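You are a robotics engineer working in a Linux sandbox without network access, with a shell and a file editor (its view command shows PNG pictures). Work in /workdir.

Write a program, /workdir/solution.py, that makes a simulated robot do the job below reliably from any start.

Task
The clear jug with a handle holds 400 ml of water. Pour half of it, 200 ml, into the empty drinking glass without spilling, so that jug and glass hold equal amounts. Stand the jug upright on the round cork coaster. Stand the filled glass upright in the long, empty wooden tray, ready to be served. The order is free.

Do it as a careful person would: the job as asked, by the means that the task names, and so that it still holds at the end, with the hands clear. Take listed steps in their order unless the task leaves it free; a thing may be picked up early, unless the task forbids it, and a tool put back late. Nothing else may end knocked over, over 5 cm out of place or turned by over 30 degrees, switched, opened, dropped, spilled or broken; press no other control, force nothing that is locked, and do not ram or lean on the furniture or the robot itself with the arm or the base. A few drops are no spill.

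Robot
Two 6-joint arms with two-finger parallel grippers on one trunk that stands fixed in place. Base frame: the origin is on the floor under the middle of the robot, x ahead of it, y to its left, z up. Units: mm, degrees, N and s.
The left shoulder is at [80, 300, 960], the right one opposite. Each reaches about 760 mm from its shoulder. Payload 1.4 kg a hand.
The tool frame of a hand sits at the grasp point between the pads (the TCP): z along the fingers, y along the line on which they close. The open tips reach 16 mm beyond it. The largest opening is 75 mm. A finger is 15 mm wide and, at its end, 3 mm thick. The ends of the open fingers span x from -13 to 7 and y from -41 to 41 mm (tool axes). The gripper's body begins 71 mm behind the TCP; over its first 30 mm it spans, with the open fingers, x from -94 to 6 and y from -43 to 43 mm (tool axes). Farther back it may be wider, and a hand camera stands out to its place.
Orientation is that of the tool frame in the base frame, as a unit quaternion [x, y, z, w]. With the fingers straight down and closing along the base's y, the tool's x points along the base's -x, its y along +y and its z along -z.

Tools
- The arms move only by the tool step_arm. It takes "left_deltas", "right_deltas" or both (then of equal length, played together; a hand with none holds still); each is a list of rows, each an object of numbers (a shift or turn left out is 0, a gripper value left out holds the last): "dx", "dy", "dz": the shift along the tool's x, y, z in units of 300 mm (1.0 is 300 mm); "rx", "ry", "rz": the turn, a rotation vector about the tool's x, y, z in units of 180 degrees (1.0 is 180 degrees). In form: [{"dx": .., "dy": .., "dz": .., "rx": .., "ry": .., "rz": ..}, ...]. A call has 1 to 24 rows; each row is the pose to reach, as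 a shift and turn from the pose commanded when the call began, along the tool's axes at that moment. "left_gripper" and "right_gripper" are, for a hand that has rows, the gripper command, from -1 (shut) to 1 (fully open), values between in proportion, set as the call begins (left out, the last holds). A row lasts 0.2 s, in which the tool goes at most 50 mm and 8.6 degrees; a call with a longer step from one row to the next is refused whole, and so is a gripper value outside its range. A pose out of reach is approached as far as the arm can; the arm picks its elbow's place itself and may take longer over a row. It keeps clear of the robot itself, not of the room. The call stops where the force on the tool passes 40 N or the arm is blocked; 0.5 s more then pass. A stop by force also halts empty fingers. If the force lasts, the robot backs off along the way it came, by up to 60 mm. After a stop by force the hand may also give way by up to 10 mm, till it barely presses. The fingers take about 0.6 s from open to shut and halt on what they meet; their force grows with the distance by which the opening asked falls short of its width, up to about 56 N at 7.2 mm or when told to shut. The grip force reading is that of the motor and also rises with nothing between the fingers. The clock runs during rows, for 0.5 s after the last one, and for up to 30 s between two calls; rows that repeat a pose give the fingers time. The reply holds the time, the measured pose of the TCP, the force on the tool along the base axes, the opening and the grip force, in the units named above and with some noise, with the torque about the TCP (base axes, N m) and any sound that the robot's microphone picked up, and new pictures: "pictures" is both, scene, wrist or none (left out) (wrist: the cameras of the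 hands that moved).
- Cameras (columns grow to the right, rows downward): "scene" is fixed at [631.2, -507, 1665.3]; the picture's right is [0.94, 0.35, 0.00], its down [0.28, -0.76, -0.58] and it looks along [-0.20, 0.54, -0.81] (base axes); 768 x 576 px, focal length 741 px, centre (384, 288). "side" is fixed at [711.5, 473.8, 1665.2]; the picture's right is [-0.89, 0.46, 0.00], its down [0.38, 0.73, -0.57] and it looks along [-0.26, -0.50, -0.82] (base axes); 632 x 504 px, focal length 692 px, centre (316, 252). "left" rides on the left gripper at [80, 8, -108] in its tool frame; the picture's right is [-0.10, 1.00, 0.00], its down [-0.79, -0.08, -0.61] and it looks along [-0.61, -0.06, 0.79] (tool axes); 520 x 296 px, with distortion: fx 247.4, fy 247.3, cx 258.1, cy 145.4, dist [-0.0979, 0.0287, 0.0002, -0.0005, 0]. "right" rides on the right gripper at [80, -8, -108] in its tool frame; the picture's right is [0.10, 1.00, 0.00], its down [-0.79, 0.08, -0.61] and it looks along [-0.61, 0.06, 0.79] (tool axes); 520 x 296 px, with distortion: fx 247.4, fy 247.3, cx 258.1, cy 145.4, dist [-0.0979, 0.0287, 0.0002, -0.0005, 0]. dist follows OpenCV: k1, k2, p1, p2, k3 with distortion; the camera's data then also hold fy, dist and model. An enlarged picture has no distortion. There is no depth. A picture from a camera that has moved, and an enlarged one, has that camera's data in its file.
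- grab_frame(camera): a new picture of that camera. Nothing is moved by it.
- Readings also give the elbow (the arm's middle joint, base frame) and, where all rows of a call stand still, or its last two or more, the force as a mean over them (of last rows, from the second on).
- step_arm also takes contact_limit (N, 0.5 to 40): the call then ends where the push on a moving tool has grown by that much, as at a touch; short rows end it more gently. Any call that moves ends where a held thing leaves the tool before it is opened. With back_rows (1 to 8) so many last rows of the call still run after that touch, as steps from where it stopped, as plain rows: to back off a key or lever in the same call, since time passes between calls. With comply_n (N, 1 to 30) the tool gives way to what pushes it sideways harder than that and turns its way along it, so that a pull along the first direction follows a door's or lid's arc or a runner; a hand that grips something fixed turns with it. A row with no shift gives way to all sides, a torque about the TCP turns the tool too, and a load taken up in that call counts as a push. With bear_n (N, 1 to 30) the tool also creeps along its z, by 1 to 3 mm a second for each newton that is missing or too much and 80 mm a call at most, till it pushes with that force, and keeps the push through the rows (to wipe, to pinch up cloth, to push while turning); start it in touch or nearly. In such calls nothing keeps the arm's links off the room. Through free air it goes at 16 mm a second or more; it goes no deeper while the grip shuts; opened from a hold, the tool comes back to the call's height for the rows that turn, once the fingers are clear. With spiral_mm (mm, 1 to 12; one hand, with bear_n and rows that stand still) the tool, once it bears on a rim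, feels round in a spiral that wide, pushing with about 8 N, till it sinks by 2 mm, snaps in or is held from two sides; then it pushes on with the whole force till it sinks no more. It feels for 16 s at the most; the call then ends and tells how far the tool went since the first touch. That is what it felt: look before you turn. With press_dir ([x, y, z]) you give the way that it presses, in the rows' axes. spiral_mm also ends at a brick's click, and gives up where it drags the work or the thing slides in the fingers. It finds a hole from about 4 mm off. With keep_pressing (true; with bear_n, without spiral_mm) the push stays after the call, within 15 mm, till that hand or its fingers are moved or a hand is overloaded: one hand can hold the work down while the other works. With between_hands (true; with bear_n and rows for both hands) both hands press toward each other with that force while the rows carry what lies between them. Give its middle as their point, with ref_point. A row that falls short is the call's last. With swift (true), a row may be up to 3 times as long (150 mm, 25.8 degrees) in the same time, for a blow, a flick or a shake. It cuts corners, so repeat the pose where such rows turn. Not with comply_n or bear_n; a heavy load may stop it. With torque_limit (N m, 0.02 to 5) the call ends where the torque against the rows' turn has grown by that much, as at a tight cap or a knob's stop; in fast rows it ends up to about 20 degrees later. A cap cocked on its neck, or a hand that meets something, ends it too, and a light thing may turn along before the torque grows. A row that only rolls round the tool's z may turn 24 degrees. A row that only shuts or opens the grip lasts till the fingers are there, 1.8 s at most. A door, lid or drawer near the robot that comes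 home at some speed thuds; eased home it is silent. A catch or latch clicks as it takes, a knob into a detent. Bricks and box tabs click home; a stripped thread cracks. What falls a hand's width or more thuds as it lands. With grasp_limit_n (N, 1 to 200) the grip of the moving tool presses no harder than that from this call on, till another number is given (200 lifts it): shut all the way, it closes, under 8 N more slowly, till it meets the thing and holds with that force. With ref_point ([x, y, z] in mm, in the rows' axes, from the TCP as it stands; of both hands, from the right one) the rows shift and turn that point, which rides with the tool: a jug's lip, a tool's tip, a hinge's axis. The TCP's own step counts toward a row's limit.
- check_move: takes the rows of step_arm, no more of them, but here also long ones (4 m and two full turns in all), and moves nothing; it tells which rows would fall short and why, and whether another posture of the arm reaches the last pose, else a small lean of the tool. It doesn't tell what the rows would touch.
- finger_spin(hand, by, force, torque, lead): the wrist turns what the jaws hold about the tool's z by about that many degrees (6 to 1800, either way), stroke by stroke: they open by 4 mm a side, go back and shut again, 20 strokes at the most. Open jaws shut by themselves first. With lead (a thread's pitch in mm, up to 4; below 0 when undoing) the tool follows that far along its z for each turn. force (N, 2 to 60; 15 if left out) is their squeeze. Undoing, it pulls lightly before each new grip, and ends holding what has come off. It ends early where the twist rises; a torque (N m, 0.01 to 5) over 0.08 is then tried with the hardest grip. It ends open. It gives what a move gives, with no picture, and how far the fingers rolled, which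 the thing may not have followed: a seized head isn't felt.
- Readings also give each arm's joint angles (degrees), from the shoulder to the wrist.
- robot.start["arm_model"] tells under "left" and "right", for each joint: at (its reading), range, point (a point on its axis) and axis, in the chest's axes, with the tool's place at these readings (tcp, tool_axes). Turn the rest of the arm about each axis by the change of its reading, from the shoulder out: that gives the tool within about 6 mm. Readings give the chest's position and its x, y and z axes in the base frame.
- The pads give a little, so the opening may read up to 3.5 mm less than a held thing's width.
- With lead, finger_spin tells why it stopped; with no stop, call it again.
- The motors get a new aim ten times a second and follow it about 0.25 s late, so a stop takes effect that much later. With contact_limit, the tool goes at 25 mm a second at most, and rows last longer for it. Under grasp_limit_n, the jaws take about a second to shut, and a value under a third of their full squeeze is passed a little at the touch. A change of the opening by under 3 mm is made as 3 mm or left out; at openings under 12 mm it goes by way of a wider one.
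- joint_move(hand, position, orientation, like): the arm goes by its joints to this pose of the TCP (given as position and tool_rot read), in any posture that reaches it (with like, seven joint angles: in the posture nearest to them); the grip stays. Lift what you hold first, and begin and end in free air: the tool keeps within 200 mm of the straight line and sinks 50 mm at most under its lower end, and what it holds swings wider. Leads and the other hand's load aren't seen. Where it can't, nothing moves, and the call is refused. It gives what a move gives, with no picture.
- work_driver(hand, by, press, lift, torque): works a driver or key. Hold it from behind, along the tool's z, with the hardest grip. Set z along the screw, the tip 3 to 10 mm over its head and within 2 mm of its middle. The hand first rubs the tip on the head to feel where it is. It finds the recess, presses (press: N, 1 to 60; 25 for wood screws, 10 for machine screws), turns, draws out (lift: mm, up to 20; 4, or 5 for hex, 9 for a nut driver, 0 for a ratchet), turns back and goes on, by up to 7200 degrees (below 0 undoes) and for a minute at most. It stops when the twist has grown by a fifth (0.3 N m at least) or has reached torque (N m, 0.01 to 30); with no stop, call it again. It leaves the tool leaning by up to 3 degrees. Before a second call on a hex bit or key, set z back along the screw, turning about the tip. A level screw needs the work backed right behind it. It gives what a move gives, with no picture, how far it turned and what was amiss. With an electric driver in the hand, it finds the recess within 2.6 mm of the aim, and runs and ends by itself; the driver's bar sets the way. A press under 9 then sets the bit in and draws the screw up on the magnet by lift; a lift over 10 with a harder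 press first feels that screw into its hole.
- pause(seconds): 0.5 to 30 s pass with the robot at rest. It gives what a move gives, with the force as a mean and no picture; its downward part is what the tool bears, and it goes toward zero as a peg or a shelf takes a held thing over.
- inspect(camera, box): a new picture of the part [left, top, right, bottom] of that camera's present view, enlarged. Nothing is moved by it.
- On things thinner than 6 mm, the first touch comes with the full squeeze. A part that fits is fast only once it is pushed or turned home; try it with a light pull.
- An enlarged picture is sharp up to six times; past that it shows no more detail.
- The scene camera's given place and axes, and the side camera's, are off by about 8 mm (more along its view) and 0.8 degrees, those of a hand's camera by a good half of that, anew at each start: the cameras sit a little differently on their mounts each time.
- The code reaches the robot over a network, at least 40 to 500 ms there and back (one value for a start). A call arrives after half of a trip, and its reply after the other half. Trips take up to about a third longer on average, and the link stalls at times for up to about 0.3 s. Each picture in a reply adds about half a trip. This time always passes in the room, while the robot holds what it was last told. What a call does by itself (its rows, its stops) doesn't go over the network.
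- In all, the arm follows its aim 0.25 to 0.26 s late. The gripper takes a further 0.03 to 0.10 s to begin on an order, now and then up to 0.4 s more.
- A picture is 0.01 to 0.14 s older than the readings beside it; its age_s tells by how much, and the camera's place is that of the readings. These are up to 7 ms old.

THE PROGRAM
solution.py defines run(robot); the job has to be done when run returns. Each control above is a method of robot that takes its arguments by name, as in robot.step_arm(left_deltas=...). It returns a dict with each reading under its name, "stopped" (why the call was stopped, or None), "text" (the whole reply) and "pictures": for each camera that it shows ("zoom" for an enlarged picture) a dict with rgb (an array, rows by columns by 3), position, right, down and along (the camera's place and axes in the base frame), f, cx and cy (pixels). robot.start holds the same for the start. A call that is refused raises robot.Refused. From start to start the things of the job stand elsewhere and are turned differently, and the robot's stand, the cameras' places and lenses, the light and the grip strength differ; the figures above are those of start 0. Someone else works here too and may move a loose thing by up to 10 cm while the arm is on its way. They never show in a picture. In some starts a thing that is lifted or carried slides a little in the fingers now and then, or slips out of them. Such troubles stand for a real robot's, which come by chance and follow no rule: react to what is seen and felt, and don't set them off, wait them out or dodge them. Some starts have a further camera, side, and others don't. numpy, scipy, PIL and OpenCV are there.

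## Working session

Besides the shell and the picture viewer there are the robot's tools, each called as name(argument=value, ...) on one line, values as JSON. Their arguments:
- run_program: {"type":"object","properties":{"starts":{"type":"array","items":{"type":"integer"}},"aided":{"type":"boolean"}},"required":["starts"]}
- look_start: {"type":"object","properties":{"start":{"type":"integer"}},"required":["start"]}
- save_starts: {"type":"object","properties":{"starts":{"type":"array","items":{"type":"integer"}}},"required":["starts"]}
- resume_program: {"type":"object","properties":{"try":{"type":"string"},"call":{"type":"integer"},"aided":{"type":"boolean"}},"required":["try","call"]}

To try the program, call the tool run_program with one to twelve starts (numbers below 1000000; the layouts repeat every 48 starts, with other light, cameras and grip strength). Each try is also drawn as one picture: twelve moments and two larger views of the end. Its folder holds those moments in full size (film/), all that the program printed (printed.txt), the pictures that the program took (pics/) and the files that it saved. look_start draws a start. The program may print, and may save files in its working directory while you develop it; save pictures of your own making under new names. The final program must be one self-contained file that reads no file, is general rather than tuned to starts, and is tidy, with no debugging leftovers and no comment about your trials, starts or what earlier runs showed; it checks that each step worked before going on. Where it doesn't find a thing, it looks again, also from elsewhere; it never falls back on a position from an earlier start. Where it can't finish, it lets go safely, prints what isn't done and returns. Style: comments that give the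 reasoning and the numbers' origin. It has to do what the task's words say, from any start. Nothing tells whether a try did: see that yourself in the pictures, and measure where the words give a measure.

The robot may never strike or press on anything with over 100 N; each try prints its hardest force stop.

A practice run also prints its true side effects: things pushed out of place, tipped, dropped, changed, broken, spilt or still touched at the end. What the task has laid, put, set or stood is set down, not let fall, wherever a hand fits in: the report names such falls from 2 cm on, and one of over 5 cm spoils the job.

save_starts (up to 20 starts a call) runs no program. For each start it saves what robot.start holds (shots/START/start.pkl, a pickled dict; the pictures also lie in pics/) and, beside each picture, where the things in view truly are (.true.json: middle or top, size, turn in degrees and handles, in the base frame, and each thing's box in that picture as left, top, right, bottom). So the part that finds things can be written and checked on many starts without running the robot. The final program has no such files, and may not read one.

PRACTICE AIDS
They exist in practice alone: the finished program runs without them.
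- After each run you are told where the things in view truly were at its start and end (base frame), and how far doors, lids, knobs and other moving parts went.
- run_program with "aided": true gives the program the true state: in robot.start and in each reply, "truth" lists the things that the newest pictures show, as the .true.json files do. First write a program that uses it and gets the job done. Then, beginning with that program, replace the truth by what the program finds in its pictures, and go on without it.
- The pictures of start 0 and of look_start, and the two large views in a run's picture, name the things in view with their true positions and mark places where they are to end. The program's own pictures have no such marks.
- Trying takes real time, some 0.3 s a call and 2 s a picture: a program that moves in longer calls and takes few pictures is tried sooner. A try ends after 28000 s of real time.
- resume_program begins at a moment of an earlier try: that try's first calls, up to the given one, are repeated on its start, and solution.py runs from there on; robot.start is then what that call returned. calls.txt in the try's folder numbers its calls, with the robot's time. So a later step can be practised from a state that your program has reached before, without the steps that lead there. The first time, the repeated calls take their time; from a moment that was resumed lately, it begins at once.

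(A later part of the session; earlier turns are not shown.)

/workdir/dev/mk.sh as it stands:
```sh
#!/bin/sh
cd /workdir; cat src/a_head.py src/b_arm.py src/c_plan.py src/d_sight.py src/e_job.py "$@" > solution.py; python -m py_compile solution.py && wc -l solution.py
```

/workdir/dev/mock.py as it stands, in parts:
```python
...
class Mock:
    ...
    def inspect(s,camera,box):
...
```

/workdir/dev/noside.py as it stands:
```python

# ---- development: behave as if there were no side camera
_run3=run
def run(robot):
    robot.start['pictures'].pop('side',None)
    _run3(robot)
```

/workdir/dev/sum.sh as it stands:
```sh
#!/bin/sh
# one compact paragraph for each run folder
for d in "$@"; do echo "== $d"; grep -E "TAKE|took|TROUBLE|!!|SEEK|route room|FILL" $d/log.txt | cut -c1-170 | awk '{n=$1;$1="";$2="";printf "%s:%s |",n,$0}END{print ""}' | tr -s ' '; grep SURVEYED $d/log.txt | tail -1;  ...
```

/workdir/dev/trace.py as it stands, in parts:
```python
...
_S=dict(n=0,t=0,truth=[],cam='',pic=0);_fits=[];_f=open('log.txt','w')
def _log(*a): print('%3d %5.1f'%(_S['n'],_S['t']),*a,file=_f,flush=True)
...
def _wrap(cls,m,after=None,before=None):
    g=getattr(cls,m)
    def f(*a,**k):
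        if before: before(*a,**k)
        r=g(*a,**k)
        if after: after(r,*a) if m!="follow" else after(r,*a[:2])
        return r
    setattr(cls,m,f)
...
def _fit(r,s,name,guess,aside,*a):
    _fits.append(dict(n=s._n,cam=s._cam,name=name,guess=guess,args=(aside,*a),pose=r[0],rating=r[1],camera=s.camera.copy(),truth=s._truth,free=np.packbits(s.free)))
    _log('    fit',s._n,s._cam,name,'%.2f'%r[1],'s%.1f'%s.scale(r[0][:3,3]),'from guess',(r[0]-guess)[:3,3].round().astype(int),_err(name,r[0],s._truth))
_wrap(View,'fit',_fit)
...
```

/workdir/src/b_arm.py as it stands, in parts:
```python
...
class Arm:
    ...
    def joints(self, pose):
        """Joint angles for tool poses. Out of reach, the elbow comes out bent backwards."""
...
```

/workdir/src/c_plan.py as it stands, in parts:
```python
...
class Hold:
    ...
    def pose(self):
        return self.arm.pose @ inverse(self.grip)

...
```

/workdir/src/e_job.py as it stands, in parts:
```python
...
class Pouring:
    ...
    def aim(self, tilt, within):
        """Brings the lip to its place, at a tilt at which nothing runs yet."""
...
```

run_program(starts=[643996,21869,450162,605050,940321,266845,548366,125857], aided=true)

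```text
start 643996: the program ran to its end; ended at 268 s after 251 calls; force stops 0; side effects: none; picture: runs/052_start643996/film.png
truly, at the start (base frame, mm): water jug middle [587.0, -269.0, 834.0], turned -174.0 degrees; tumbler middle [564.0, -18.0, 796.0], turned 121.0 degrees; coaster top [372.0, -170.0, 756.0], turned -72.0 degrees; string tray top [757.0, -27.0, 754.0], turned -67.0 degrees; pencil middle [440.0, 365.0, 756.0], turned 7.0 degrees; practice notebook middle [470.0, 250.0, 758.0], turned -84.0 degrees; coaster middle [372.0, -170.0, 753.0], turned -72.0 degrees; mahogany ukulele middle [477.0, 670.0, 789.0], turned -26.0 degrees; desk pad middle [594.0, 554.0, 751.0], turned -90.0 degrees; computer mouse middle [730.0, 195.0, 771.0], turned -80.0 degrees; mahogany ukulele e string middle [486.0, 674.0, 818.0], slid to 0.0 (shut 0.0, open 3.0); mahogany ukulele c string middle [476.0, 679.0, 818.0], slid to 0.0 (shut 0.0, open 3.0); desk lamp arm middle [677.0, 255.0, 1181.0], turned to 0.1 degrees (shut -25.0, open 30.0); keyboard middle [755.0, 465.0, 765.0], turned -86.0 degrees
truly, at the end (base frame, mm): water jug middle [393.0, -180.0, 840.0], turned -39.0 degrees; tumbler middle [726.0, 23.0, 800.0], turned 109.0 degrees; coaster top [372.0, -170.0, 756.0], turned -73.0 degrees; string tray top [757.0, -27.0, 754.0], turned -67.0 degrees; mahogany ukulele middle [477.0, 670.0, 789.0], turned -26.0 degrees; mahogany ukulele g string middle [466.0, 684.0, 818.0], slid to 0.0 (shut 0.0, open 3.0); mahogany ukulele c string middle [476.0, 679.0, 818.0], slid to 0.0 (shut 0.0, open 3.0); mahogany ukulele e string middle [486.0, 674.0, 818.0], slid to 0.0 (shut 0.0, open 3.0); pencil middle [440.0, 365.0, 756.0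], turned 7.0 degrees; felt pick middle [351.0, 771.0, 754.0], turned -90.0 degrees; peach-dot string sleeve middle [438.0, 802.0, 752.0], its own corners [[384.0, 843.0, 752.0], [399.0, 746.0, 752.0], [494.0, 760.0, 752.0], [477.0, 860.0, 752.0]], 100% lying open; torn plain string sleeve middle [398.0, 831.0, 752.0], its own corners [[346.0, 866.0, 752.0], [358.0, 783.0, 752.0], [440.0, 779.0, 752.0], [443.0, 886.0, 752.0]], 100% lying open; practice notebook middle [470.0, 250.0, 758.0], turned -84.0 degrees; desk pad middle [594.0, 554.0, 751.0], turned -90.0 degrees
truly, parts that move: mahogany ukulele e string slides from 0 (shut) to 3 (open) mm: 0 at the start, 0 to 0 on the way, 0 at the end; mahogany ukulele c string slides from 0 (shut) to 3 (open) mm: 0 at the start, 0 to 0 on the way, 0 at the end; desk lamp arm turns from -25 (shut) to 30 (open) degrees: 0.1 at the start, 0.1 to 0.1 on the way, 0.1 at the end; mahogany ukulele g string slides from 0 (shut) to 3 (open) mm: 0 at the start, 0 to 0 on the way, 0 at the end; desk lamp button slides from 0 (shut) to 3 (open) mm: -0 at the start, -0 to -0 on the way, -0 at the end
Trouble: the right arm stopped: stopped in row 18 (right hand): the held thing left the tool; the commanded pose is now the measured one.
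Done: the glass holds 201 ml.

start 21869: the program ran to its end; ended at 408 s after 246 calls; force stops 0; side effects: none; picture: runs/052_start21869/film.png
truly, at the start (base frame, mm): water jug middle [465.0, -79.0, 834.0], turned -178.0 degrees; tumbler middle [448.0, 106.0, 796.0], turned 117.0 degrees; coaster top [310.0, -100.0, 756.0], turned -77.0 degrees; string tray top [687.0, 135.0, 754.0], turned -131.0 degrees; practice notebook middle [420.0, 450.0, 758.0], turned -84.0 degrees; coaster middle [310.0, -100.0, 753.0], turned -77.0 degrees; pencil middle [390.0, 565.0, 756.0], turned 7.0 degrees; computer mouse middle [680.0, 395.0, 771.0], turned -80.0 degrees; string tray middle [687.0, 135.0, 770.0], turned -131.0 degrees; desk lamp arm middle [627.0, 455.0, 1181.0], turned to 0.1 degrees (shut -25.0, open 30.0)
truly, at the end (base frame, mm): water jug middle [332.0, -108.0, 840.0], turned -21.0 degrees; tumbler middle [692.0, 134.0, 800.0], turned 142.0 degrees; coaster top [309.0, -100.0, 756.0], turned -76.0 degrees; string tray top [687.0, 135.0, 754.0], turned -131.0 degrees; pencil middle [390.0, 565.0, 756.0], turned 7.0 degrees; practice notebook middle [420.0, 450.0, 758.0], turned -84.0 degrees; mahogany ukulele middle [427.0, 870.0, 789.0], turned -26.0 degrees; desk lamp arm middle [627.0, 455.0, 1181.0], turned to 0.1 degrees (shut -25.0, open 30.0)
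truly, parts that move: desk lamp arm turns from -25 (shut) to 30 (open) degrees: 0.1 at the start, 0.1 to 0.1 on the way, 0.1 at the end; mahogany ukulele e string slides from 0 (shut) to 3 (open) mm: 0 at the start, 0 to 0 on the way, 0 at the end; desk lamp button slides from 0 (shut) to 3 (open) mm: -0 at the start, -0 to -0 on the way, -0 at the end
Done: the glass holds 201 ml.

start 450162: the program ran to its end; ended at 397 s after 263 calls; force stops 0; side effects: none; picture: runs/052_start450162/film.png
truly, at the start (base frame, mm): water jug middle [454.0, -120.0, 834.0], turned -87.0 degrees; tumbler middle [470.0, 27.0, 796.0], turned 73.0 degrees; coaster top [315.0, -76.0, 756.0], turned 112.0 degrees; string tray top [671.0, -60.0, 754.0], turned 112.0 degrees; practice notebook middle [420.0, 350.0, 758.0], turned -84.0 degrees; pencil middle [390.0, 465.0, 756.0], turned 7.0 degrees; coaster middle [315.0, -76.0, 753.0], turned 112.0 degrees; computer mouse middle [680.0, 295.0, 771.0], turned -80.0 degrees; desk lamp arm middle [627.0, 355.0, 1181.0], turned to 0.1 degrees (shut -25.0, open 30.0); string tray middle [671.0, -60.0, 770.0], turned 112.0 degrees; mahogany ukulele middle [427.0, 770.0, 789.0], turned -26.0 degrees; desk pad middle [544.0, 654.0, 751.0], turned -90.0 degrees; keyboard middle [705.0, 565.0, 765.0], turned -86.0 degrees
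truly, at the end (base frame, mm): water jug middle [334.0, -87.0, 840.0], turned -26.0 degrees; tumbler middle [672.0, -57.0, 800.0], turned 87.0 degrees; string tray top [671.0, -60.0, 754.0], turned 112.0 degrees; mahogany ukulele middle [427.0, 770.0, 789.0], turned -26.0 degrees; pencil middle [390.0, 465.0, 756.0], turned 7.0 degrees; practice notebook middle [420.0, 350.0, 758.0], turned -84.0 degrees; mahogany ukulele g string middle [416.0, 784.0, 818.0], slid to 0.0 (shut 0.0, open 3.0); mahogany ukulele c string middle [426.0, 779.0, 818.0], slid to 0.0 (shut 0.0, open 3.0); mahogany ukulele e string middle [436.0, 774.0, 818.0], slid to 0.0 (shut 0.0, open 3.0); mahogany ukulele a string middle [446.0, 769.0, 818.0], slid to 0.0 (shut 0.0, open 3.0); desk pad middle [544.0, 654.0, 751.0], turned -90.0 degrees; felt pick middle [301.0, 871.0, 754.0], turned -90.0 degrees; desk lamp arm middle [627.0, 355.0, 1181.0], turned to 0.1 degrees (shut -25.0, open 30.0)
truly, parts that move: desk lamp arm turns from -25 (shut) to 30 (open) degrees: 0.1 at the start, 0.1 to 0.1 on the way, 0.1 at the end; mahogany ukulele c string slides from 0 (shut) to 3 (open) mm: 0 at the start, 0 to 0 on the way, 0 at the end; mahogany ukulele e string slides from 0 (shut) to 3 (open) mm: 0 at the start, 0 to 0 on the way, 0 at the end; mahogany ukulele a string slides from 0 (shut) to 3 (open) mm: 0 at the start, 0 to 0 on the way, 0 at the end; mahogany ukulele g string slides from 0 (shut) to 3 (open) mm: 0 at the start, 0 to 0 on the way, 0 at the end; desk lamp button slides from 0 (shut) to 3 (open) mm: -0 at the start, -0 to -0 on the way, -0 at the end
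Done: the glass holds 199 ml.

start 605050: the program ran to its end; ended at 852 s after 538 calls; force stops 0; side effects: tumbler tipped; spilled 113 ml or g; something was spilt; picture: runs/052_start605050/film.png
truly, at the start (base frame, mm): water jug middle [560.0, -16.0, 834.0], turned 78.0 degrees; tumbler middle [399.0, 128.0, 796.0], turned -131.0 degrees; coaster top [434.0, -113.0, 756.0], turned -1.0 degrees; string tray top [771.0, 129.0, 754.0], turned -92.0 degrees; coaster middle [434.0, -113.0, 753.0], turned -1.0 degrees; practice notebook middle [520.0, 450.0, 758.0], turned -84.0 degrees; pencil middle [490.0, 565.0, 756.0], turned 7.0 degrees; computer mouse middle [780.0, 395.0, 771.0], turned -80.0 degrees; string tray middle [771.0, 129.0, 770.0], turned -92.0 degrees
truly, at the end (base frame, mm): water jug middle [429.0, -126.0, 840.0], turned -105.0 degrees; tumbler middle [749.0, 207.0, 804.0], turned -104.0 degrees; string tray top [760.0, 132.0, 754.0], turned -93.0 degrees; pencil middle [490.0, 565.0, 756.0], turned 7.0 degrees; practice notebook middle [520.0, 450.0, 758.0], turned -84.0 degrees; mahogany ukulele middle [527.0, 870.0, 789.0], turned -26.0 degrees
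truly, parts that move: desk lamp arm turns from -25 (shut) to 30 (open) degrees: 0.1 at the start, 0.1 to 0.1 on the way, 0.1 at the end; desk lamp button slides from 0 (shut) to 3 (open) mm: -0 at the start, -0 to -0 on the way, -0 at the end
Trouble: the glass is not to be seen standing anywhere.
Trouble: the glass is not to be seen standing anywhere.
Trouble: the glass is not to be seen standing anywhere.
Trouble: the glass is not to be seen standing anywhere.
Done: the glass holds 205 ml.

start 940321: the program ran to its end; ended at 311 s after 207 calls; force stops 0; side effects: none; picture: runs/052_start940321/film.png
truly, at the start (base frame, mm): water jug middle [595.0, -160.0, 834.0], turned -49.0 degrees; tumbler middle [400.0, 184.0, 796.0], turned 71.0 degrees; coaster top [300.0, -35.0, 756.0], turned 60.0 degrees; string tray top [614.0, 83.0, 754.0], turned 4.0 degrees; practice notebook middle [420.0, 350.0, 758.0], turned -84.0 degrees; pencil middle [390.0, 465.0, 756.0], turned 7.0 degrees; computer mouse middle [680.0, 295.0, 771.0], turned -80.0 degrees; coaster middle [300.0, -35.0, 753.0], turned 60.0 degrees; string tray middle [614.0, 83.0, 770.0], turned 4.0 degrees; desk lamp arm middle [627.0, 355.0, 1181.0], turned to 0.1 degrees (shut -25.0, open 30.0); mahogany ukulele middle [427.0, 770.0, 789.0], turned -26.0 degrees; desk pad middle [544.0, 654.0, 751.0], turned -90.0 degrees; keyboard middle [705.0, 565.0, 765.0], turned -86.0 degrees
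truly, at the end (base frame, mm): water jug middle [319.0, -38.0, 840.0], turned -13.0 degrees; tumbler middle [617.0, 80.0, 800.0], turned 68.0 degrees; coaster top [300.0, -35.0, 756.0], turned 60.0 degrees; string tray top [614.0, 83.0, 754.0], turned 4.0 degrees; pencil middle [390.0, 465.0, 756.0], turned 7.0 degrees; mahogany ukulele middle [427.0, 770.0, 789.0], turned -26.0 degrees; practice notebook middle [420.0, 350.0, 758.0], turned -84.0 degrees; mahogany ukulele g string middle [416.0, 784.0, 818.0], slid to 0.0 (shut 0.0, open 3.0); mahogany ukulele c string middle [426.0, 779.0, 818.0], slid to 0.0 (shut 0.0, open 3.0); mahogany ukulele e string middle [436.0, 774.0, 818.0], slid to 0.0 (shut 0.0, open 3.0); mahogany ukulele a string middle [446.0, 769.0, 818.0], slid to 0.0 (shut 0.0, open 3.0); desk pad middle [544.0, 654.0, 751.0], turned -90.0 degrees; thick old black string middle [377.0, 828.0, 753.0]; felt pick middle [301.0, 871.0, 754.0], turned -90.0 degrees; desk lamp arm middle [627.0, 355.0, 1181.0], turned to 0.1 degrees (shut -25.0, open 30.0); medium old black string middle [357.0, 862.0, 753.0]
truly, parts that move: desk lamp arm turns from -25 (shut) to 30 (open) degrees: 0.1 at the start, 0.1 to 0.1 on the way, 0.1 at the end; mahogany ukulele g string slides from 0 (shut) to 3 (open) mm: 0 at the start, 0 to 0 on the way, 0 at the end; mahogany ukulele c string slides from 0 (shut) to 3 (open) mm: 0 at the start, 0 to 0 on the way, 0 at the end; mahogany ukulele e string slides from 0 (shut) to 3 (open) mm: 0 at the start, 0 to 0 on the way, 0 at the end; mahogany ukulele a string slides from 0 (shut) to 3 (open) mm: 0 at the start, 0 to 0 on the way, 0 at the end; desk lamp button slides from 0 (shut) to 3 (open) mm: -0 at the start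, -0 to -0 on the way, -0 at the end
Done: the glass holds 199 ml.

start 266845: the program ran to its end; ended at 307 s after 243 calls; force stops 0; side effects: none; picture: runs/052_start266845/film.png
truly, at the start (base frame, mm): water jug middle [606.0, -171.0, 834.0], turned 129.0 degrees; tumbler middle [449.0, 45.0, 796.0], turned 18.0 degrees; coaster top [452.0, -99.0, 756.0], turned -82.0 degrees; string tray top [742.0, 140.0, 754.0], turned 14.0 degrees; practice notebook middle [520.0, 350.0, 758.0], turned -84.0 degrees; pencil middle [490.0, 465.0, 756.0], turned 7.0 degrees; coaster middle [452.0, -99.0, 753.0], turned -82.0 degrees; computer mouse middle [780.0, 295.0, 771.0], turned -80.0 degrees; mahogany ukulele middle [527.0, 770.0, 789.0], turned -26.0 degrees; string tray middle [742.0, 140.0, 770.0], turned 14.0 degrees; desk lamp arm middle [727.0, 355.0, 1181.0], turned to 0.1 degrees (shut -25.0, open 30.0)
truly, at the end (base frame, mm): water jug middle [449.0, -117.0, 840.0], turned -105.0 degrees; tumbler middle [709.0, 131.0, 800.0], turned 52.0 degrees; coaster top [452.0, -99.0, 756.0], turned -81.0 degrees; string tray top [742.0, 140.0, 754.0], turned 14.0 degrees; pencil middle [490.0, 465.0, 756.0], turned 7.0 degrees; mahogany ukulele middle [527.0, 770.0, 789.0], turned -26.0 degrees; practice notebook middle [520.0, 350.0, 758.0], turned -84.0 degrees; mahogany ukulele g string middle [516.0, 784.0, 818.0], slid to 0.0 (shut 0.0, open 3.0); mahogany ukulele c string middle [526.0, 779.0, 818.0], slid to 0.0 (shut 0.0, open 3.0); mahogany ukulele e string middle [536.0, 774.0, 818.0], slid to 0.0 (shut 0.0, open 3.0)
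truly, parts that move: desk lamp arm turns from -25 (shut) to 30 (open) degrees: 0.1 at the start, 0.1 to 0.1 on the way, 0.1 at the end; mahogany ukulele g string slides from 0 (shut) to 3 (open) mm: 0 at the start, 0 to 0 on the way, 0 at the end; mahogany ukulele c string slides from 0 (shut) to 3 (open) mm: 0 at the start, 0 to 0 on the way, 0 at the end; mahogany ukulele e string slides from 0 (shut) to 3 (open) mm: 0 at the start, 0 to 0 on the way, 0 at the end; desk lamp button slides from 0 (shut) to 3 (open) mm: -0 at the start, -0 to -0 on the way, -0 at the end
Done: the glass holds 206 ml.

start 548366: the program ran to its end; ended at 318 s after 290 calls; force stops 0; side effects: none; picture: runs/052_start548366/film.png
truly, at the start (base frame, mm): water jug middle [542.0, -100.0, 834.0], turned -73.0 degrees; tumbler middle [542.0, 123.0, 796.0], turned -36.0 degrees; coaster top [400.0, -155.0, 756.0], turned -71.0 degrees; string tray top [700.0, -17.0, 754.0], turned -88.0 degrees; practice notebook middle [470.0, 350.0, 758.0], turned -84.0 degrees; coaster middle [400.0, -155.0, 753.0], turned -71.0 degrees; pencil middle [440.0, 465.0, 756.0], turned 7.0 degrees; computer mouse middle [730.0, 295.0, 771.0], turned -80.0 degrees; mahogany ukulele middle [477.0, 770.0, 789.0], turned -26.0 degrees; desk lamp arm middle [677.0, 355.0, 1181.0], turned to 0.1 degrees (shut -25.0, open 30.0); desk pad middle [594.0, 654.0, 751.0], turned -90.0 degrees; string tray middle [700.0, -17.0, 770.0], turned -88.0 degrees
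truly, at the end (base frame, mm): water jug middle [423.0, -155.0, 840.0], turned -23.0 degrees; tumbler middle [705.0, -20.0, 800.0], turned -27.0 degrees; coaster top [401.0, -154.0, 756.0], turned -70.0 degrees; string tray top [700.0, -17.0, 754.0], turned -88.0 degrees; mahogany ukulele middle [477.0, 770.0, 789.0], turned -26.0 degrees; pencil middle [440.0, 465.0, 756.0], turned 7.0 degrees; mahogany ukulele g string middle [466.0, 784.0, 818.0], slid to 0.0 (shut 0.0, open 3.0); practice notebook middle [470.0, 350.0, 758.0], turned -84.0 degrees; mahogany ukulele c string middle [476.0, 779.0, 818.0], slid to 0.0 (shut 0.0, open 3.0); mahogany ukulele e string middle [486.0, 774.0, 818.0], slid to 0.0 (shut 0.0, open 3.0); mahogany ukulele a string middle [496.0, 769.0, 818.0], slid to 0.0 (shut 0.0, open 3.0); felt pick middle [351.0, 871.0, 754.0], turned -90.0 degrees
truly, parts that move: desk lamp arm turns from -25 (shut) to 30 (open) degrees: 0.1 at the start, 0.1 to 0.1 on the way, 0.1 at the end; mahogany ukulele g string slides from 0 (shut) to 3 (open) mm: 0 at the start, 0 to 0 on the way, 0 at the end; mahogany ukulele c string slides from 0 (shut) to 3 (open) mm: 0 at the start, 0 to 0 on the way, 0 at the end; mahogany ukulele e string slides from 0 (shut) to 3 (open) mm: 0 at the start, 0 to 0 on the way, 0 at the end; mahogany ukulele a string slides from 0 (shut) to 3 (open) mm: 0 at the start, 0 to 0 on the way, 0 at the end; desk lamp button slides from 0 (shut) to 3 (open) mm: -0 at the start, -0 to -0 on the way, -0 at the end
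Done: the glass holds 198 ml.

start 125857: the program ran to its end; ended at 262 s after 208 calls; force stops 0; side effects: none; picture: runs/052_start125857/film.png
truly, at the start (base frame, mm): water jug middle [595.0, -160.0, 834.0], turned -49.0 degrees; tumbler middle [400.0, 184.0, 796.0], turned 71.0 degrees; coaster top [300.0, -35.0, 756.0], turned 60.0 degrees; string tray top [614.0, 83.0, 754.0], turned 4.0 degrees; practice notebook middle [420.0, 350.0, 758.0], turned -84.0 degrees; pencil middle [390.0, 465.0, 756.0], turned 7.0 degrees; computer mouse middle [680.0, 295.0, 771.0], turned -80.0 degrees; coaster middle [300.0, -35.0, 753.0], turned 60.0 degrees; string tray middle [614.0, 83.0, 770.0], turned 4.0 degrees; desk lamp arm middle [627.0, 355.0, 1181.0], turned to 0.1 degrees (shut -25.0, open 30.0); mahogany ukulele middle [427.0, 770.0, 789.0], turned -26.0 degrees; desk pad middle [544.0, 654.0, 751.0], turned -90.0 degrees; keyboard middle [705.0, 565.0, 765.0], turned -86.0 degrees
truly, at the end (base frame, mm): water jug middle [324.0, -34.0, 840.0], turned 13.0 degrees; tumbler middle [621.0, 79.0, 800.0], turned 67.0 degrees; coaster top [300.0, -35.0, 756.0], turned 60.0 degrees; string tray top [614.0, 83.0, 754.0], turned 4.0 degrees; mahogany ukulele middle [427.0, 770.0, 789.0], turned -26.0 degrees; pencil middle [390.0, 465.0, 756.0], turned 7.0 degrees; mahogany ukulele g string middle [416.0, 784.0, 818.0], slid to 0.0 (shut 0.0, open 3.0); mahogany ukulele c string middle [426.0, 779.0, 818.0], slid to 0.0 (shut 0.0, open 3.0); mahogany ukulele e string middle [436.0, 774.0, 818.0], slid to 0.0 (shut 0.0, open 3.0); mahogany ukulele a string middle [446.0, 769.0, 818.0], slid to 0.0 (shut 0.0, open 3.0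); practice notebook middle [420.0, 350.0, 758.0], turned -84.0 degrees
truly, parts that move: desk lamp arm turns from -25 (shut) to 30 (open) degrees: 0.1 at the start, 0.1 to 0.1 on the way, 0.1 at the end; mahogany ukulele g string slides from 0 (shut) to 3 (open) mm: 0 at the start, 0 to 0 on the way, 0 at the end; mahogany ukulele c string slides from 0 (shut) to 3 (open) mm: 0 at the start, 0 to 0 on the way, 0 at the end; mahogany ukulele e string slides from 0 (shut) to 3 (open) mm: 0 at the start, 0 to 0 on the way, 0 at the end; mahogany ukulele a string slides from 0 (shut) to 3 (open) mm: 0 at the start, 0 to 0 on the way, 0 at the end; desk lamp button slides from 0 (shut) to 3 (open) mm: -0 at the start, -0 to -0 on the way, -0 at the end; top desk drawer unit drawer slides from 0 (shut) to 455 (open) mm: 0 at the start, 0 to 0 on the way, 0 at the end
Done: the glass holds 199 ml.
```

```bash
cd /workdir; dev/sum.sh runs/052_start605050 | cut -c1-400; n=$(grep "TAKE glass" runs/052_start605050/log.txt | head -1 | awk '{print $1}'); awk -v n=$n '$1>=n-6 && $1<=n+62' runs/052_start605050/log.txt | grep -v -E "fit [0-9]+ scene (coaster|tray|jug)|mount|swing" | sed 's/coaster/c/;s/still/s/g;s/from guess/d/;s/\[ */[/g' | tr -s ' ' | cut -c1-150 | head -75
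```

```text
== runs/052_start605050
11: SEEK |27: TAKE jug right pitch 52 |39: took 6.1 |82: TAKE jug right handle |96: took 14.8 |116: FILL 96 |224: TAKE glass left pitch 23 |238: took 9.5 |278: route room 6 |282: SEEK |323: route room 3 |332: route room 3 |344: TROUBLE the glass is not to be seen standing anywhere |346: SEEK |388: route room 3 |397: route room 3 |410: TROUBLE the glass is not to be seen standing anywhere |412: SEE
220 321.5 SURVEYED off goal 5 346 fills [402. 404.] poured 205
219 321.5 fit 218 scene glass 0.41 s0.6 d [2 0 0] err [5 3 0] tilt 1/0
219 321.5 fit 218 scene glass 0.41 s0.6 d [1 0 2] err [6 2 2] tilt 1/0
219 321.5 fit 218 scene glass 0.22 s0.7 d [0 -1 1] err [121 -294 1] tilt 1/0
219 321.5 fit 218 scene glass 0.18 s0.6 d [-2 -3 -4] err [9 -216 -4] tilt 0/0
219 321.5 fit 218 scene glass 0.19 s0.6 d [0 0 1] err [-129 -348 1] tilt 0/0
219 321.5 fit 218 scene glass 0.17 s0.7 d [2 3 3] err [168 -401 3] tilt 1/0
220 321.5 fit 220 scene glass 0.38 s3.3 d [-2 1 -1] err [5 3 1] tilt 1/0
220 321.5 track c None [436 -111] 1 tray s [775 128] 1 jug s [437 -106] 1 glass s [402 132] 1 off [-14 -16 -1]
220 321.5 SURVEYED off goal 5 346 fills [402. 404.] poured 205
222 332.2 fit 222 left glass 0.57 s1.5 d [3 -28 22] err [3 -21 22] tilt 7/0
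222 332.2 locate glass 0.57 [-7 -18 12] err [-4 -14 12] tilt 0/0
223 332.2 fit 223 scene glass 0.41 s0.6 d [2 0 0] err [5 3 0] tilt 0/0
223 332.2 fit 223 scene glass 0.41 s0.6 d [0 0 1] err [6 2 1] tilt 1/0
223 332.2 fit 223 scene glass 0.16 s0.6 d [2 0 -1] err [-22 32 -1] tilt 1/0
223 332.2 fit 223 scene glass 0.10 s0.5 d [-1 -1 -2] err [-135 26 -2] tilt 0/0
223 332.2 fit 223 scene glass 0.11 s0.6 d [0 2 -1] err [71 -67 -1] tilt 0/0
223 332.2 fit 223 scene glass 0.11 s0.6 d [-1 2 2] err [15 -131 2] tilt 0/0
224 332.2 fit 224 scene glass 0.40 s3.3 d [-1 1 0] err [5 3 1] tilt 0/0
224 332.2 track c None [436 -111] 1 tray s [775 128] 1 jug s [437 -106] 1 glass s [402 132] 1 off [-14 -16 -1]
224 332.2 TAKE glass left pitch 23
228 342.9 fit 228 left glass 0.31 s2.5 d [-1 -18 14] err [-5 -23 20] tilt 6/0
228 342.9 locate glass 0.31 [-7 -7 16] err [-9 -16 22] tilt 0/0
231 347.4 fit 231 left glass 0.26 s2.3 d [5 -12 -1] err [-6 -24 21] tilt 6/0
231 347.4 locate glass 0.26 [-1 2 2] err [-10 -15 24] tilt 0/0
232 347.4 fit 232 scene glass 0.36 s0.6 d [3 -1 2] err [2 -6 2] tilt 1/0
232 347.4 fit 232 scene glass 0.36 s0.6 d [2 1 4] err [3 -8 4] tilt 1/0
232 347.4 fit 232 scene glass 0.15 s0.6 d [0 0 0] err [-24 23 0] tilt 0/0
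232 347.4 fit 232 scene glass 0.12 s0.6 d [-4 0 -1] err [22 -27 -1] tilt 0/0
232 347.4 fit 232 scene glass 0.10 s0.6 d [-1 1 1] err [-80 -67 1] tilt 0/0
232 347.4 fit 232 scene glass 0.11 s0.5 d [-2 -1 0] err [-136 17 0] tilt 1/0
233 347.4 fit 233 scene glass 0.37 s3.3 d [-2 2 -3] err [1 -6 1] tilt 1/0
233 347.4 track c None [433 -119] 1 tray s [770 119] 1 jug s [434 -114] 1 glass s [398 123] 1 off [-19 -23 -2]
235 355.8 closing at [-1. 2. -2.]
237 358.8 relaxed [-0. -0. -0.]
238 362.0 took 9.5
238 362.0 DELIVER
240 363.5 fit 240 scene glass 0.34 s2.8 d [-5 -3 -4] err [-6 -9 -1] tilt 1/2
241 363.5 track c None [428 -124] 1 tray s [766 114] 1 jug s [429 -119] 1 off [-24 -28 -2]
241 363.5 review True foot [391. 115. 777.] tilt 1 slid [2. -0. 0.]
241 363.5 landing room 11 [766. 114. 754.] lift 62 lean 0
244 370.4 fit 244 scene glass 0.35 s2.8 d [-5 -6 -3] err [-5 -11 0] tilt 2/3
245 370.4 track c None [428 -124] 1 tray s [766 114] 1 jug s [429 -119] 1 off [-24 -28 -2]
245 370.4 review True foot [481. 106. 774.] tilt 2 slid [3. -1. 0.]
249 376.7 fit 249 scene glass 0.40 s2.7 d [-3 -5 -3] err [-6 -12 -1] tilt 2/3
250 376.7 track c s [428 -124] 1 tray s [766 114] 1 jug s [429 -119] 1 off [-24 -28 -2]
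250 376.7 review True foot [575. 109. 773.] tilt 2 slid [4. -1. 0.]
254 382.7 fit 254 scene glass 0.44 s2.6 d [-2 -8 -2] err [-6 -14 0] tilt 2/2
255 382.7 track c s [428 -124] 1 tray s [766 114] 1 jug s [429 -119] 1 off [-24 -28 -2]
255 382.7 review True foot [667. 111. 804.] tilt 2 slid [5. -1. 0.]
258 388.9 off aim left [-5. 1. -19.] aim [-17. 22. 24. 17. -3. 2.] order [-16. 23. 22. 14. -3. 3.]
259 388.9 fit 259 scene glass 0.41 s2.5 d [-1 -6 3] err [-7 -14 -6] tilt 1/1
260 388.9 track c s [428 -124] 1 tray s [766 114] 1 jug s [429 -119] 1 off [-24 -28 -2]
260 388.9 review True foot [754. 113. 794.] tilt 1 slid [7. -0. 0.]
260 388.9 landing room 11 [754. 127. 754.] lift 62 lean 1
262 394.8 off aim left [2. -1. 16.] aim [-18. 25. 28. 16. 8. -1.] order [-18. 26. 25. 12. 9. -0.]
264 395.9 fit 264 scene glass 0.42 s2.5 d [-2 0 -4] err [-6 -13 -2] tilt 1/1
265 395.9 track c s [428 -124] 1 tray s [766 114] 1 jug s [429 -119] 1 off [-24 -28 -2]
265 395.9 review True foot [753. 126. 805.] tilt 1 slid [6. -1. 0.]
265 395.9 LOWER
269 403.2 lag [0.2 0.6 -6.2]
271 405.6 lag [0.3 1. -2.2]
273 407.8 lag [0.5 0.7 2.2]
274 411.4 WITHDRAW above aim -9 [750. 126. 747.]
275 412.9 relaxed [-0. -1. -0.]
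278 418.3 CLEAR
278 418.3 route room 6
281 425.4 fit 281 scene glass 0.02 s0.7 d [-4 5 8] err [-3 -77 3] tilt 0/62
281 425.4 fit 281 scene glass 0.18 s0.6 d [2 0 0] err [-342 -308 -9] tilt 0/62
281 425.4 fit 281 scene glass 0.18 s0.8 d [5 2 2] err [-185 -497 -7] tilt 1/62
281 425.4 fit 281 scene glass 0.21 s0.7 d [0 1 0] err [-239 -387 -9] tilt 0/62
281 425.4 fit 281 scene glass 0.18 s0.7 d [1 0 1] err [-348 -412 -8] tilt 0/62
281 425.4 fit 281 scene glass 0.19 s0.7 d [2 2 -1] err [-272 -352 -10] tilt 1/62
282 425.4 fit 282 scene glass 0.11 s3.0 d [3 0 0] err [-235 -387 -8] tilt 1/62
282 425.4 track c s [428 -124] 1 tray moved [755 118] 1 jug s [429 -119] 1 glass None [750 126] 0 off [-24 -28 -2]
282 425.4 SEEK
```

View /workdir/runs/052_start605050/film.png

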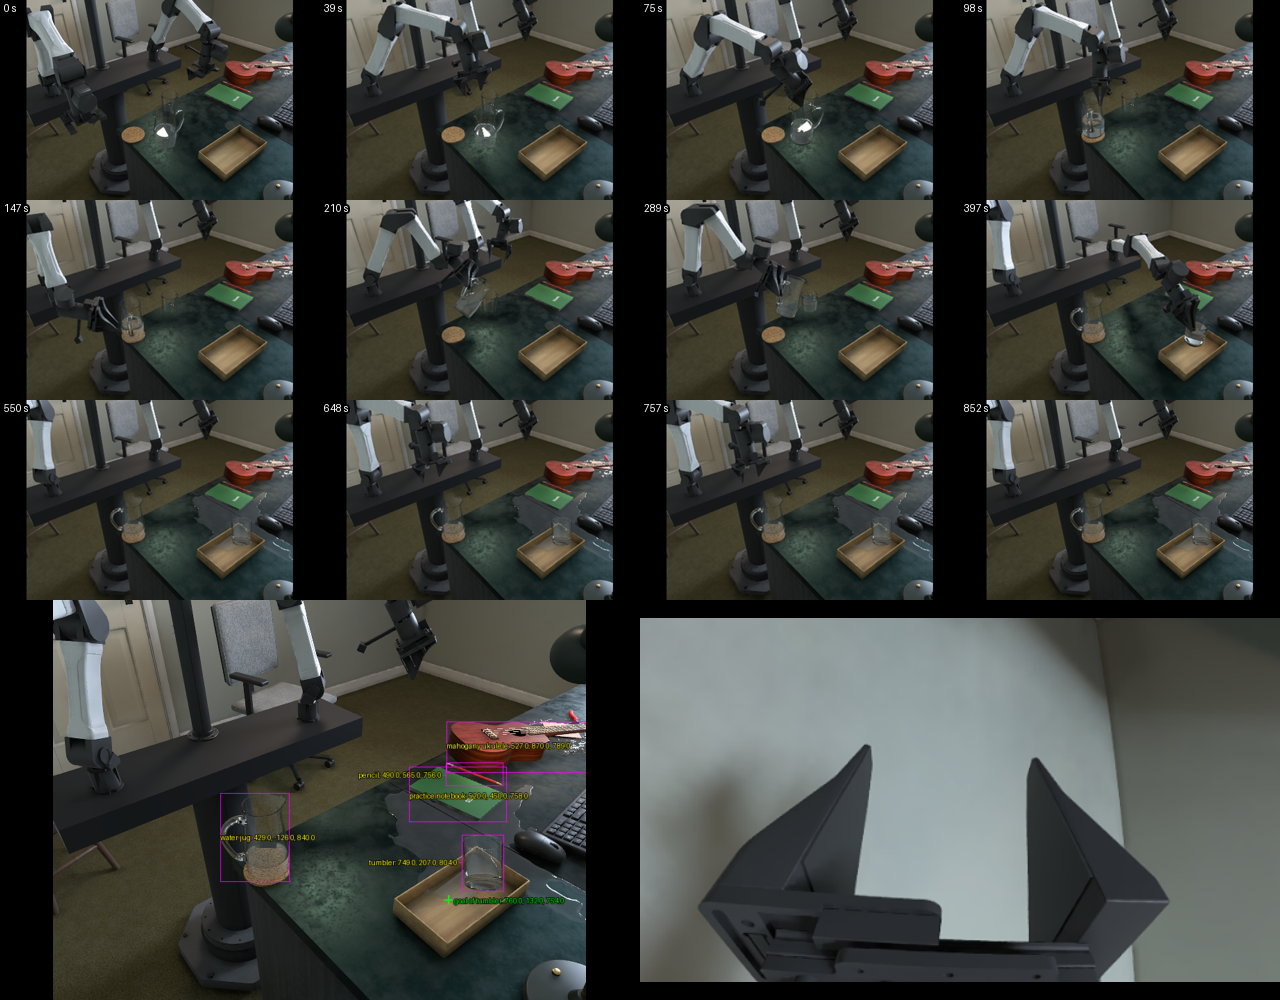

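```bash
cd /workdir; cat > dev/fine.py <<'E'

# ---- development: every move of the serving step, with the true pose of the glass
def _fine(r,s,path):
    if not _S.get('fine'): return
    t=''
    if _S.get('fine')==2:
        for k in s.robot.inspect(camera='scene',box=[300,150,768,576]).get('truth',[]):
            if k['name'] in('tumbler','string tray') and 'centre' in k: t+=' %s %s/%s'%(k['name'][-4:],np.round(k['centre']).astype(int),k['tilt'])
    _log('  @',s.side[0],s.pose[:3,3].round(),'off',(s.pose-s.target)[:3,3].round(),'aim',s.aim[1:4],'ord',(s.order-s.aim)[1:4],'is',(s.joints(s.pose)-s.aim)[1:4],'bias',s.bias[1:4],'op %.0f'%s.opening,t)
_wrap(Arm,'follow',_fine)
_wrap(Job,'take',None,lambda s,h,p:h.name=='glass' and _S.update(fine=1))
_wrap(Job,'lower',None,lambda s,e:s.hold.name=='glass' and _S.update(fine=2))
def _quit(s):
    if _S.get('fine')==2: raise SystemExit
_wrap(Job,'survey',None,_quit)
_run4=run
def run(robot):
    try: _run4(robot)
    except SystemExit: pass
E
dev/mk.sh dev/trace.py dev/noside.py dev/fine.py; awk '$1>=238 && $1<=278' runs/052_start605050/log.txt | grep swing | tr -s ' ' | tr '\n' '|'
```

```text
1740 solution.py
246 373.9 swing 38|247 375.2 swing 41|251 380.3 swing 44|252 381.6 swing 46|253 382.7 swing 50|256 386.3 swing 50|257 387.8 swing 48|258 388.9 swing 68|261 393.6 swing 86|262 394.8 swing 49|263 395.9 swing 50|266 399.8 swing 70|267 401.0 swing 70|268 402.1 swing 65|269 403.2 swing 57|270 404.4 swing 59|271 405.6 swing 56|272 406.7 swing 56|273 407.8 swing 51|
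```

run_program(starts=[605050], aided=true)

```text
start 605050: the program ran to its end; ended at 465 s after 296 calls; force stops 0; side effects: none; picture: runs/053_start605050/film.png
truly, at the start (base frame, mm): water jug middle [560.0, -16.0, 834.0], turned 78.0 degrees; tumbler middle [399.0, 128.0, 796.0], turned -131.0 degrees; coaster top [434.0, -113.0, 756.0], turned -1.0 degrees; string tray top [771.0, 129.0, 754.0], turned -92.0 degrees; coaster middle [434.0, -113.0, 753.0], turned -1.0 degrees; practice notebook middle [520.0, 450.0, 758.0], turned -84.0 degrees; pencil middle [490.0, 565.0, 756.0], turned 7.0 degrees; computer mouse middle [780.0, 395.0, 771.0], turned -80.0 degrees; string tray middle [771.0, 129.0, 770.0], turned -92.0 degrees
truly, at the end (base frame, mm): water jug middle [430.0, -127.0, 840.0], turned -105.0 degrees; tumbler middle [766.0, 139.0, 800.0], turned -129.0 degrees; string tray top [771.0, 129.0, 754.0], turned -92.0 degrees; pencil middle [490.0, 565.0, 756.0], turned 7.0 degrees; practice notebook middle [520.0, 450.0, 758.0], turned -84.0 degrees; mahogany ukulele middle [527.0, 870.0, 789.0], turned -26.0 degrees
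truly, parts that move: desk lamp arm turns from -25 (shut) to 30 (open) degrees: 0.1 at the start, 0.1 to 0.1 on the way, 0.1 at the end; desk lamp button slides from 0 (shut) to 3 (open) mm: -0 at the start, -0 to -0 on the way, -0 at the end
```

```bash
cd /workdir; n=$(grep "TAKE glass" runs/053_start605050/log.txt | head -1 | awk '{print $1}'); awk -v n=$n '$1>=n' runs/053_start605050/log.txt | grep -E "@|TAKE|took|LOWER|WITHDRAW|CLEAR|landing|review|route|locate" | sed 's/\[ */[/g' | tr -s ' ' | cut -c1-215
```

```text
225 357.5 TAKE glass left pitch 23
227 367.1 @ l [390. 80. 892.] off [-1. -0. 0.] aim [83.9 133.3 -22.1] ord [-0.3 0.6 -0.5] is [0.1 0.1 -0.1] bias [0.3 0.1 -0. ] op 44 
228 368.6 @ l [391. 82. 890.] off [-0. 2. -1.] aim [83.9 133.3 -22.1] ord [-0.4 0.3 -0.3] is [-0. 0.4 -0.6] bias [0.3 -0.3 0.6] op 44 
229 368.6 locate glass 0.30 [-6 -6 15] err [-7 -16 22] tilt 0/0
230 371.6 @ l [386. 74. 910.] off [1. -1. 4.] aim [86.5 136.1 -26.8] ord [1. 0. 0.2] is [0.5 -0.3 0.5] bias [-0.2 0. 0. ] op 44 
231 373.1 @ l [385. 73. 909.] off [-0. -1. 2.] aim [86.5 136.1 -26.8] ord [0. 0.3 -0.3] is [0.3 -0.1 0.1] bias [-0.5 0.1 -0. ] op 44 
232 373.1 locate glass 0.26 [-2 0 2] err [-9 -16 24] tilt 0/0
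235 380.2 @ l [383. 76. 856.] off [-1. 1. -4.] aim [73.9 139.2 -42.6] ord [-1.2 0.4 -0.4] is [-0.6 0.3 -0.5] bias [0. -0.2 0.5] op 44 
236 381.7 @ l [383. 76. 857.] off [-1. 1. -3.] aim [73.9 139.2 -42.6] ord [-0.2 -0.1 0.5] is [-0.2 0.1 0.3] bias [0.3 -0.3 0.2] op 44 
238 384.5 @ l [384. 77. 858.] off [-0. -0. 0.] aim [73.6 139.3 -42.7] ord [0. 0. 0.] is [0.1 -0.1 0.4] bias [0. 0. 0.] op 11 
239 387.6 @ l [384. 79. 885.] off [-1. 2. -3.] aim [82.2 137.8 -32.7] ord [1.7 -1.2 -3.5] is [-0.1 0.2 0.4] bias [0. 0. 0.] op 10 
239 387.6 took 9.9
240 389.1 @ l [383. 77. 886.] off [-1. 0. -3.] aim [82.2 137.8 -32.7] ord [1.7 -1.2 -3.9] is [-0.1 0.1 0.3] bias [0.1 -0.1 -0.3] op 10 
242 389.1 review True foot [392. 111. 773.] tilt 2 slid [2. -0. 0.]
242 389.1 landing room 11 [766. 113. 754.] lift 62 lean 0
243 394.6 @ l [475. 78. 887.] off [-1. 1. -1.] aim [70.2 122. -31.4] ord [0.8 -1.4 -4.4] is [0.1 0.6 -0.6] bias [0.1 -0.7 0.3] op 10 
244 396.1 @ l [476. 76. 888.] off [0. -1. -0.] aim [70.2 122. -31.4] ord [0.7 -2. -3.8] is [-0.1 -0.2 0.3] bias [0.2 -0.4 0. ] op 10 
246 396.1 review True foot [482. 104. 773.] tilt 3 slid [4. -1. 0.]
248 401.2 @ l [572. 81. 893.] off [1. 1. 4.] aim [57.6 101.2 -24.4] ord [1.1 -1.9 -4.4] is [0.2 0.1 -0.6] bias [-0.1 -0.6 0.7] op 10 
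249 402.7 @ l [570. 81. 888.] off [0. 1. -2.] aim [57.6 101.2 -24.4] ord [0.8 -2. -3.8] is [-0.1 -0.4 1. ] bias [0. -0.2 -0.3] op 10 
251 402.7 review True foot [576. 107. 771.] tilt 3 slid [6. -1. 0.]
254 408.9 @ l [664. 82. 928.] off [-0. -1. 1.] aim [46.9 71.5 -5.6] ord [1.2 -1.8 -4.9] is [0.1 0.4 -0.8] bias [-0.1 -0.6 0.5] op 10 
255 410.0 @ l [664. 83. 926.] off [-0. 0. -1.] aim [46.9 71.5 -5.6] ord [1.1 -2.1 -4.2] is [-0. -0.1 0.4] bias [-0. -0.5 0.1] op 10 
257 410.0 review True foot [670. 108. 808.] tilt 1 slid [6. -1. 0.]
259 415.2 @ l [759. 86. 943.] off [1. 0. 12.] aim [21.6 23.1 17.6] ord [1.9 -1.1 -5.2] is [1.5 1.5 -1.5] bias [-1. -0.9 1.1] op 10 
260 416.7 @ l [757. 86. 924.] off [-1. 1. -6.] aim [21.6 23.1 17.6] ord [1.2 -1.1 -4.4] is [-0.2 0.2 0.4] bias [-0.1 0.4 -0.1] op 10 
262 416.7 review True foot [760. 110. 805.] tilt 1 slid [7. -1. 0.]
262 416.7 landing room 10 [755. 126. 754.] lift 62 lean 0
264 422.9 @ l [753. 99. 932.] off [-2. -1. 1.] aim [24.1 27.5 16.2] ord [1.3 -1.3 -4.5] is [0.8 1.7 -1.2] bias [-0.9 -1.4 1.1] op 10 
265 424.0 @ l [754. 101. 922.] off [-1. 1. -9.] aim [24.1 27.5 16.2] ord [0.5 -3. -3.3] is [-0.8 -0.5 0.8] bias [-0.1 -0.9 0.3] op 10 
267 424.0 review True foot [753. 129. 803.] tilt 1 slid [7. -0. -0.]
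267 424.0 LOWER
272 431.8 @ l [757. 100. 890.] off [2. 0. 4.] aim [21.6 32.5 9.1] ord [1.3 -1.9 -4.8] is [-0.5 -1.7 1. ] bias [-0.1 -0.9 0.3] op 9 bler [763 139 819]/1 tray [771 129 770]/0
275 434.7 @ l [756. 101. 885.] off [1. 0. 4.] aim [21.2 32.8 8.3] ord [1.3 -1.9 -4.8] is [-0.1 -1.2 1. ] bias [-0.1 -0.9 0.3] op 9 bler [762 140 815]/0 tray [771 129 770]/0
277 436.5 @ l [756. 100. 880.] off [1. -0. 5.] aim [20.7 33.2 7.6] ord [1.3 -1.9 -4.8] is [-0. -1.1 1. ] bias [-0.1 -0.9 0.3] op 9 bler [763 140 810]/0 tray [771 129 770]/0
279 438.3 @ l [756. 100. 874.] off [2. -0. 3.] aim [20.3 33.5 6.9] ord [1.3 -1.9 -4.8] is [-0.4 -1.6 1.3] bias [-0.1 -0.9 0.3] op 9 bler [762 140 804]/0 tray [771 129 770]/0
282 441.3 @ l [757. 100. 872.] off [2. 0. 6.] aim [19.8 33.7 6.2] ord [1.3 -1.9 -4.8] is [-0.1 -1.4 1.1] bias [-0.1 -0.9 0.3] op 9 bler [763 140 800]/1 tray [771 129 770]/0
284 443.1 @ l [757. 100. 871.] off [3. -1. 10.] aim [19.4 33.9 5.5] ord [1.3 -1.9 -4.8] is [0.2 -1.3 0.8] bias [-0.1 -0.9 0.3] op 9 bler [766 139 801]/1 tray [771 129 770]/0
286 447.4 @ l [757. 98. 868.] off [3. -3. 1.] aim [20. 33.6 6.4] ord [-0.4 -0.6 0.1] is [-0.8 -1.2 -0.4] bias [-0.1 -0.9 0.3] op 9 bler [766 139 801]/1 tray [771 129 770]/0
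286 447.4 WITHDRAW above aim 1 [759. 122. 749.]
288 449.6 @ l [757. 96. 868.] off [-1. -1. -0.] aim [19.2 32.5 6. ] ord [0. 0. 0.] is [0. 0.1 -0.1] bias [0. 0. 0.] op 9 bler [766 139 801]/1 tray [771 129 770]/0
291 454.1 @ l [755. 97. 909.] off [-2. -1. -7.] aim [22.6 28.1 13.8] ord [0.7 -0.3 0.4] is [-0.1 0.9 -0.3] bias [0.1 -0.9 0.3] op 44 bler [766 139 800]/0 tray [771 129 770]/0
293 456.3 @ l [758. 100. 937.] off [0. 2. 6.] aim [23.1 25.7 16.7] ord [0.7 -1.2 0.6] is [0.7 0.6 -0.4] bias [-0.7 -1.5 0.7] op 44 bler [766 139 800]/0 tray [771 129 770]/0
293 456.3 CLEAR
293 456.3 route room 1
295 462.5 @ l [251. 527. 1024.] off [2. 1. 3.] aim [107. 100. 62.] ord [-0. -1.8 1. ] is [-0.6 -1.2 0.7] bias [-0.1 -0.3 -0.1] op 44 bler [766 139 800]/0
```

```bash
cd /workdir; sed -n '273,280p' runs/052_start605050/calls.txt; cat > solution.py <<'E'
def run(robot):
    s=robot.start
    print({k:s[k] for k in ('clock','left_position','left_tool_rot','left_opening','left_joint angles')})
    for cam in ('side','scene','left'):
        r=robot.inspect(camera=cam,box={'side':[0,100,316,400],'scene':[450,200,768,480],'left':[0,0,520,296]}[cam])
        print([(t['name'],t['centre'],t['tilt']) for t in r.get('truth',[]) if t['name'] in('tumbler','string tray') and 'centre' in t])
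E
```

```text
273 407.8 s joint_move
274 411.4 s step_arm
275 412.9 s step_arm
276 414.2 s step_arm
277 416.7 s step_arm
278 418.3 s step_arm
279 424.2 s step_arm
280 425.4 s step_arm
```

resume_program(try="052_start605050", call=278, aided=true)

```text
start 605050: the program ran to its end; ended at 420 s after 3 calls; force stops 0; side effects: none; picture: runs/054_start605050/film.png
truly, at the start (base frame, mm): water jug middle [560.0, -16.0, 834.0], turned 78.0 degrees; tumbler middle [399.0, 128.0, 796.0], turned -131.0 degrees; coaster top [434.0, -113.0, 756.0], turned -1.0 degrees; string tray top [771.0, 129.0, 754.0], turned -92.0 degrees; coaster middle [434.0, -113.0, 753.0], turned -1.0 degrees; practice notebook middle [520.0, 450.0, 758.0], turned -84.0 degrees; pencil middle [490.0, 565.0, 756.0], turned 7.0 degrees; computer mouse middle [780.0, 395.0, 771.0], turned -80.0 degrees; string tray middle [771.0, 129.0, 770.0], turned -92.0 degrees
truly, at the end (base frame, mm): water jug middle [429.0, -126.0, 840.0], turned -105.0 degrees; tumbler middle [760.0, 142.0, 800.0], turned -125.0 degrees; string tray top [771.0, 129.0, 754.0], turned -92.0 degrees; string tray middle [771.0, 129.0, 770.0], turned -92.0 degrees; desk lamp button middle [960.0, 110.0, 773.0], slid to -0.0 (shut 0.0, open 3.0); desk lamp middle [1010.0, 90.0, 940.0], turned -90.0 degrees; computer mouse middle [780.0, 395.0, 771.0], turned -80.0 degrees; desk lamp cord middle [1066.0, -79.0, 768.0]; pen middle [1036.0, 375.0, 825.0], turned 29.0 degrees; pen middle [1059.0, 362.0, 825.0], turned 91.0 degrees; pencil middle [1033.0, 406.0, 839.0], turned -29.0 degrees; coaster middle [435.0, -113.0, 753.0], turned 0.0 degrees; pencil middle [1088.0, 375.0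, 839.0], turned 150.0 degrees; pen pot middle [1061.0, 390.0, 799.0], turned -90.0 degrees; marker pen middle [1063.0, 407.0, 821.0], turned 17.0 degrees; practice notebook middle [520.0, 450.0, 758.0], turned -84.0 degrees
truly, parts that move: desk lamp arm turns from -25 (shut) to 30 (open) degrees: 0.1 at the start, 0.1 to 0.1 on the way, 0.1 at the end; desk lamp button slides from 0 (shut) to 3 (open) mm: -0 at the start, -0 to -0 on the way, -0 at the end
{'clock': 418.3, 'left_position': [752.8, 100.6, 932.2], 'left_tool_rot': [0.074, 0.815, -0.043, 0.573], 'left_opening': 44.1, 'left_joint angles': [17.7, 65.1, 0.0, 42.2, 2.7, 97.8, 1.9]}
[('tumbler', [760.0, 142.0, 800.0], 0), ('string tray', [771.0, 129.0, 770.0], 0)]
[('tumbler', [760.0, 142.0, 800.0], 0), ('string tray', [771.0, 129.0, 770.0], 0)]
[('tumbler', [760.0, 142.0, 800.0], 0), ('string tray', [771.0, 129.0, 770.0], 0)]
```

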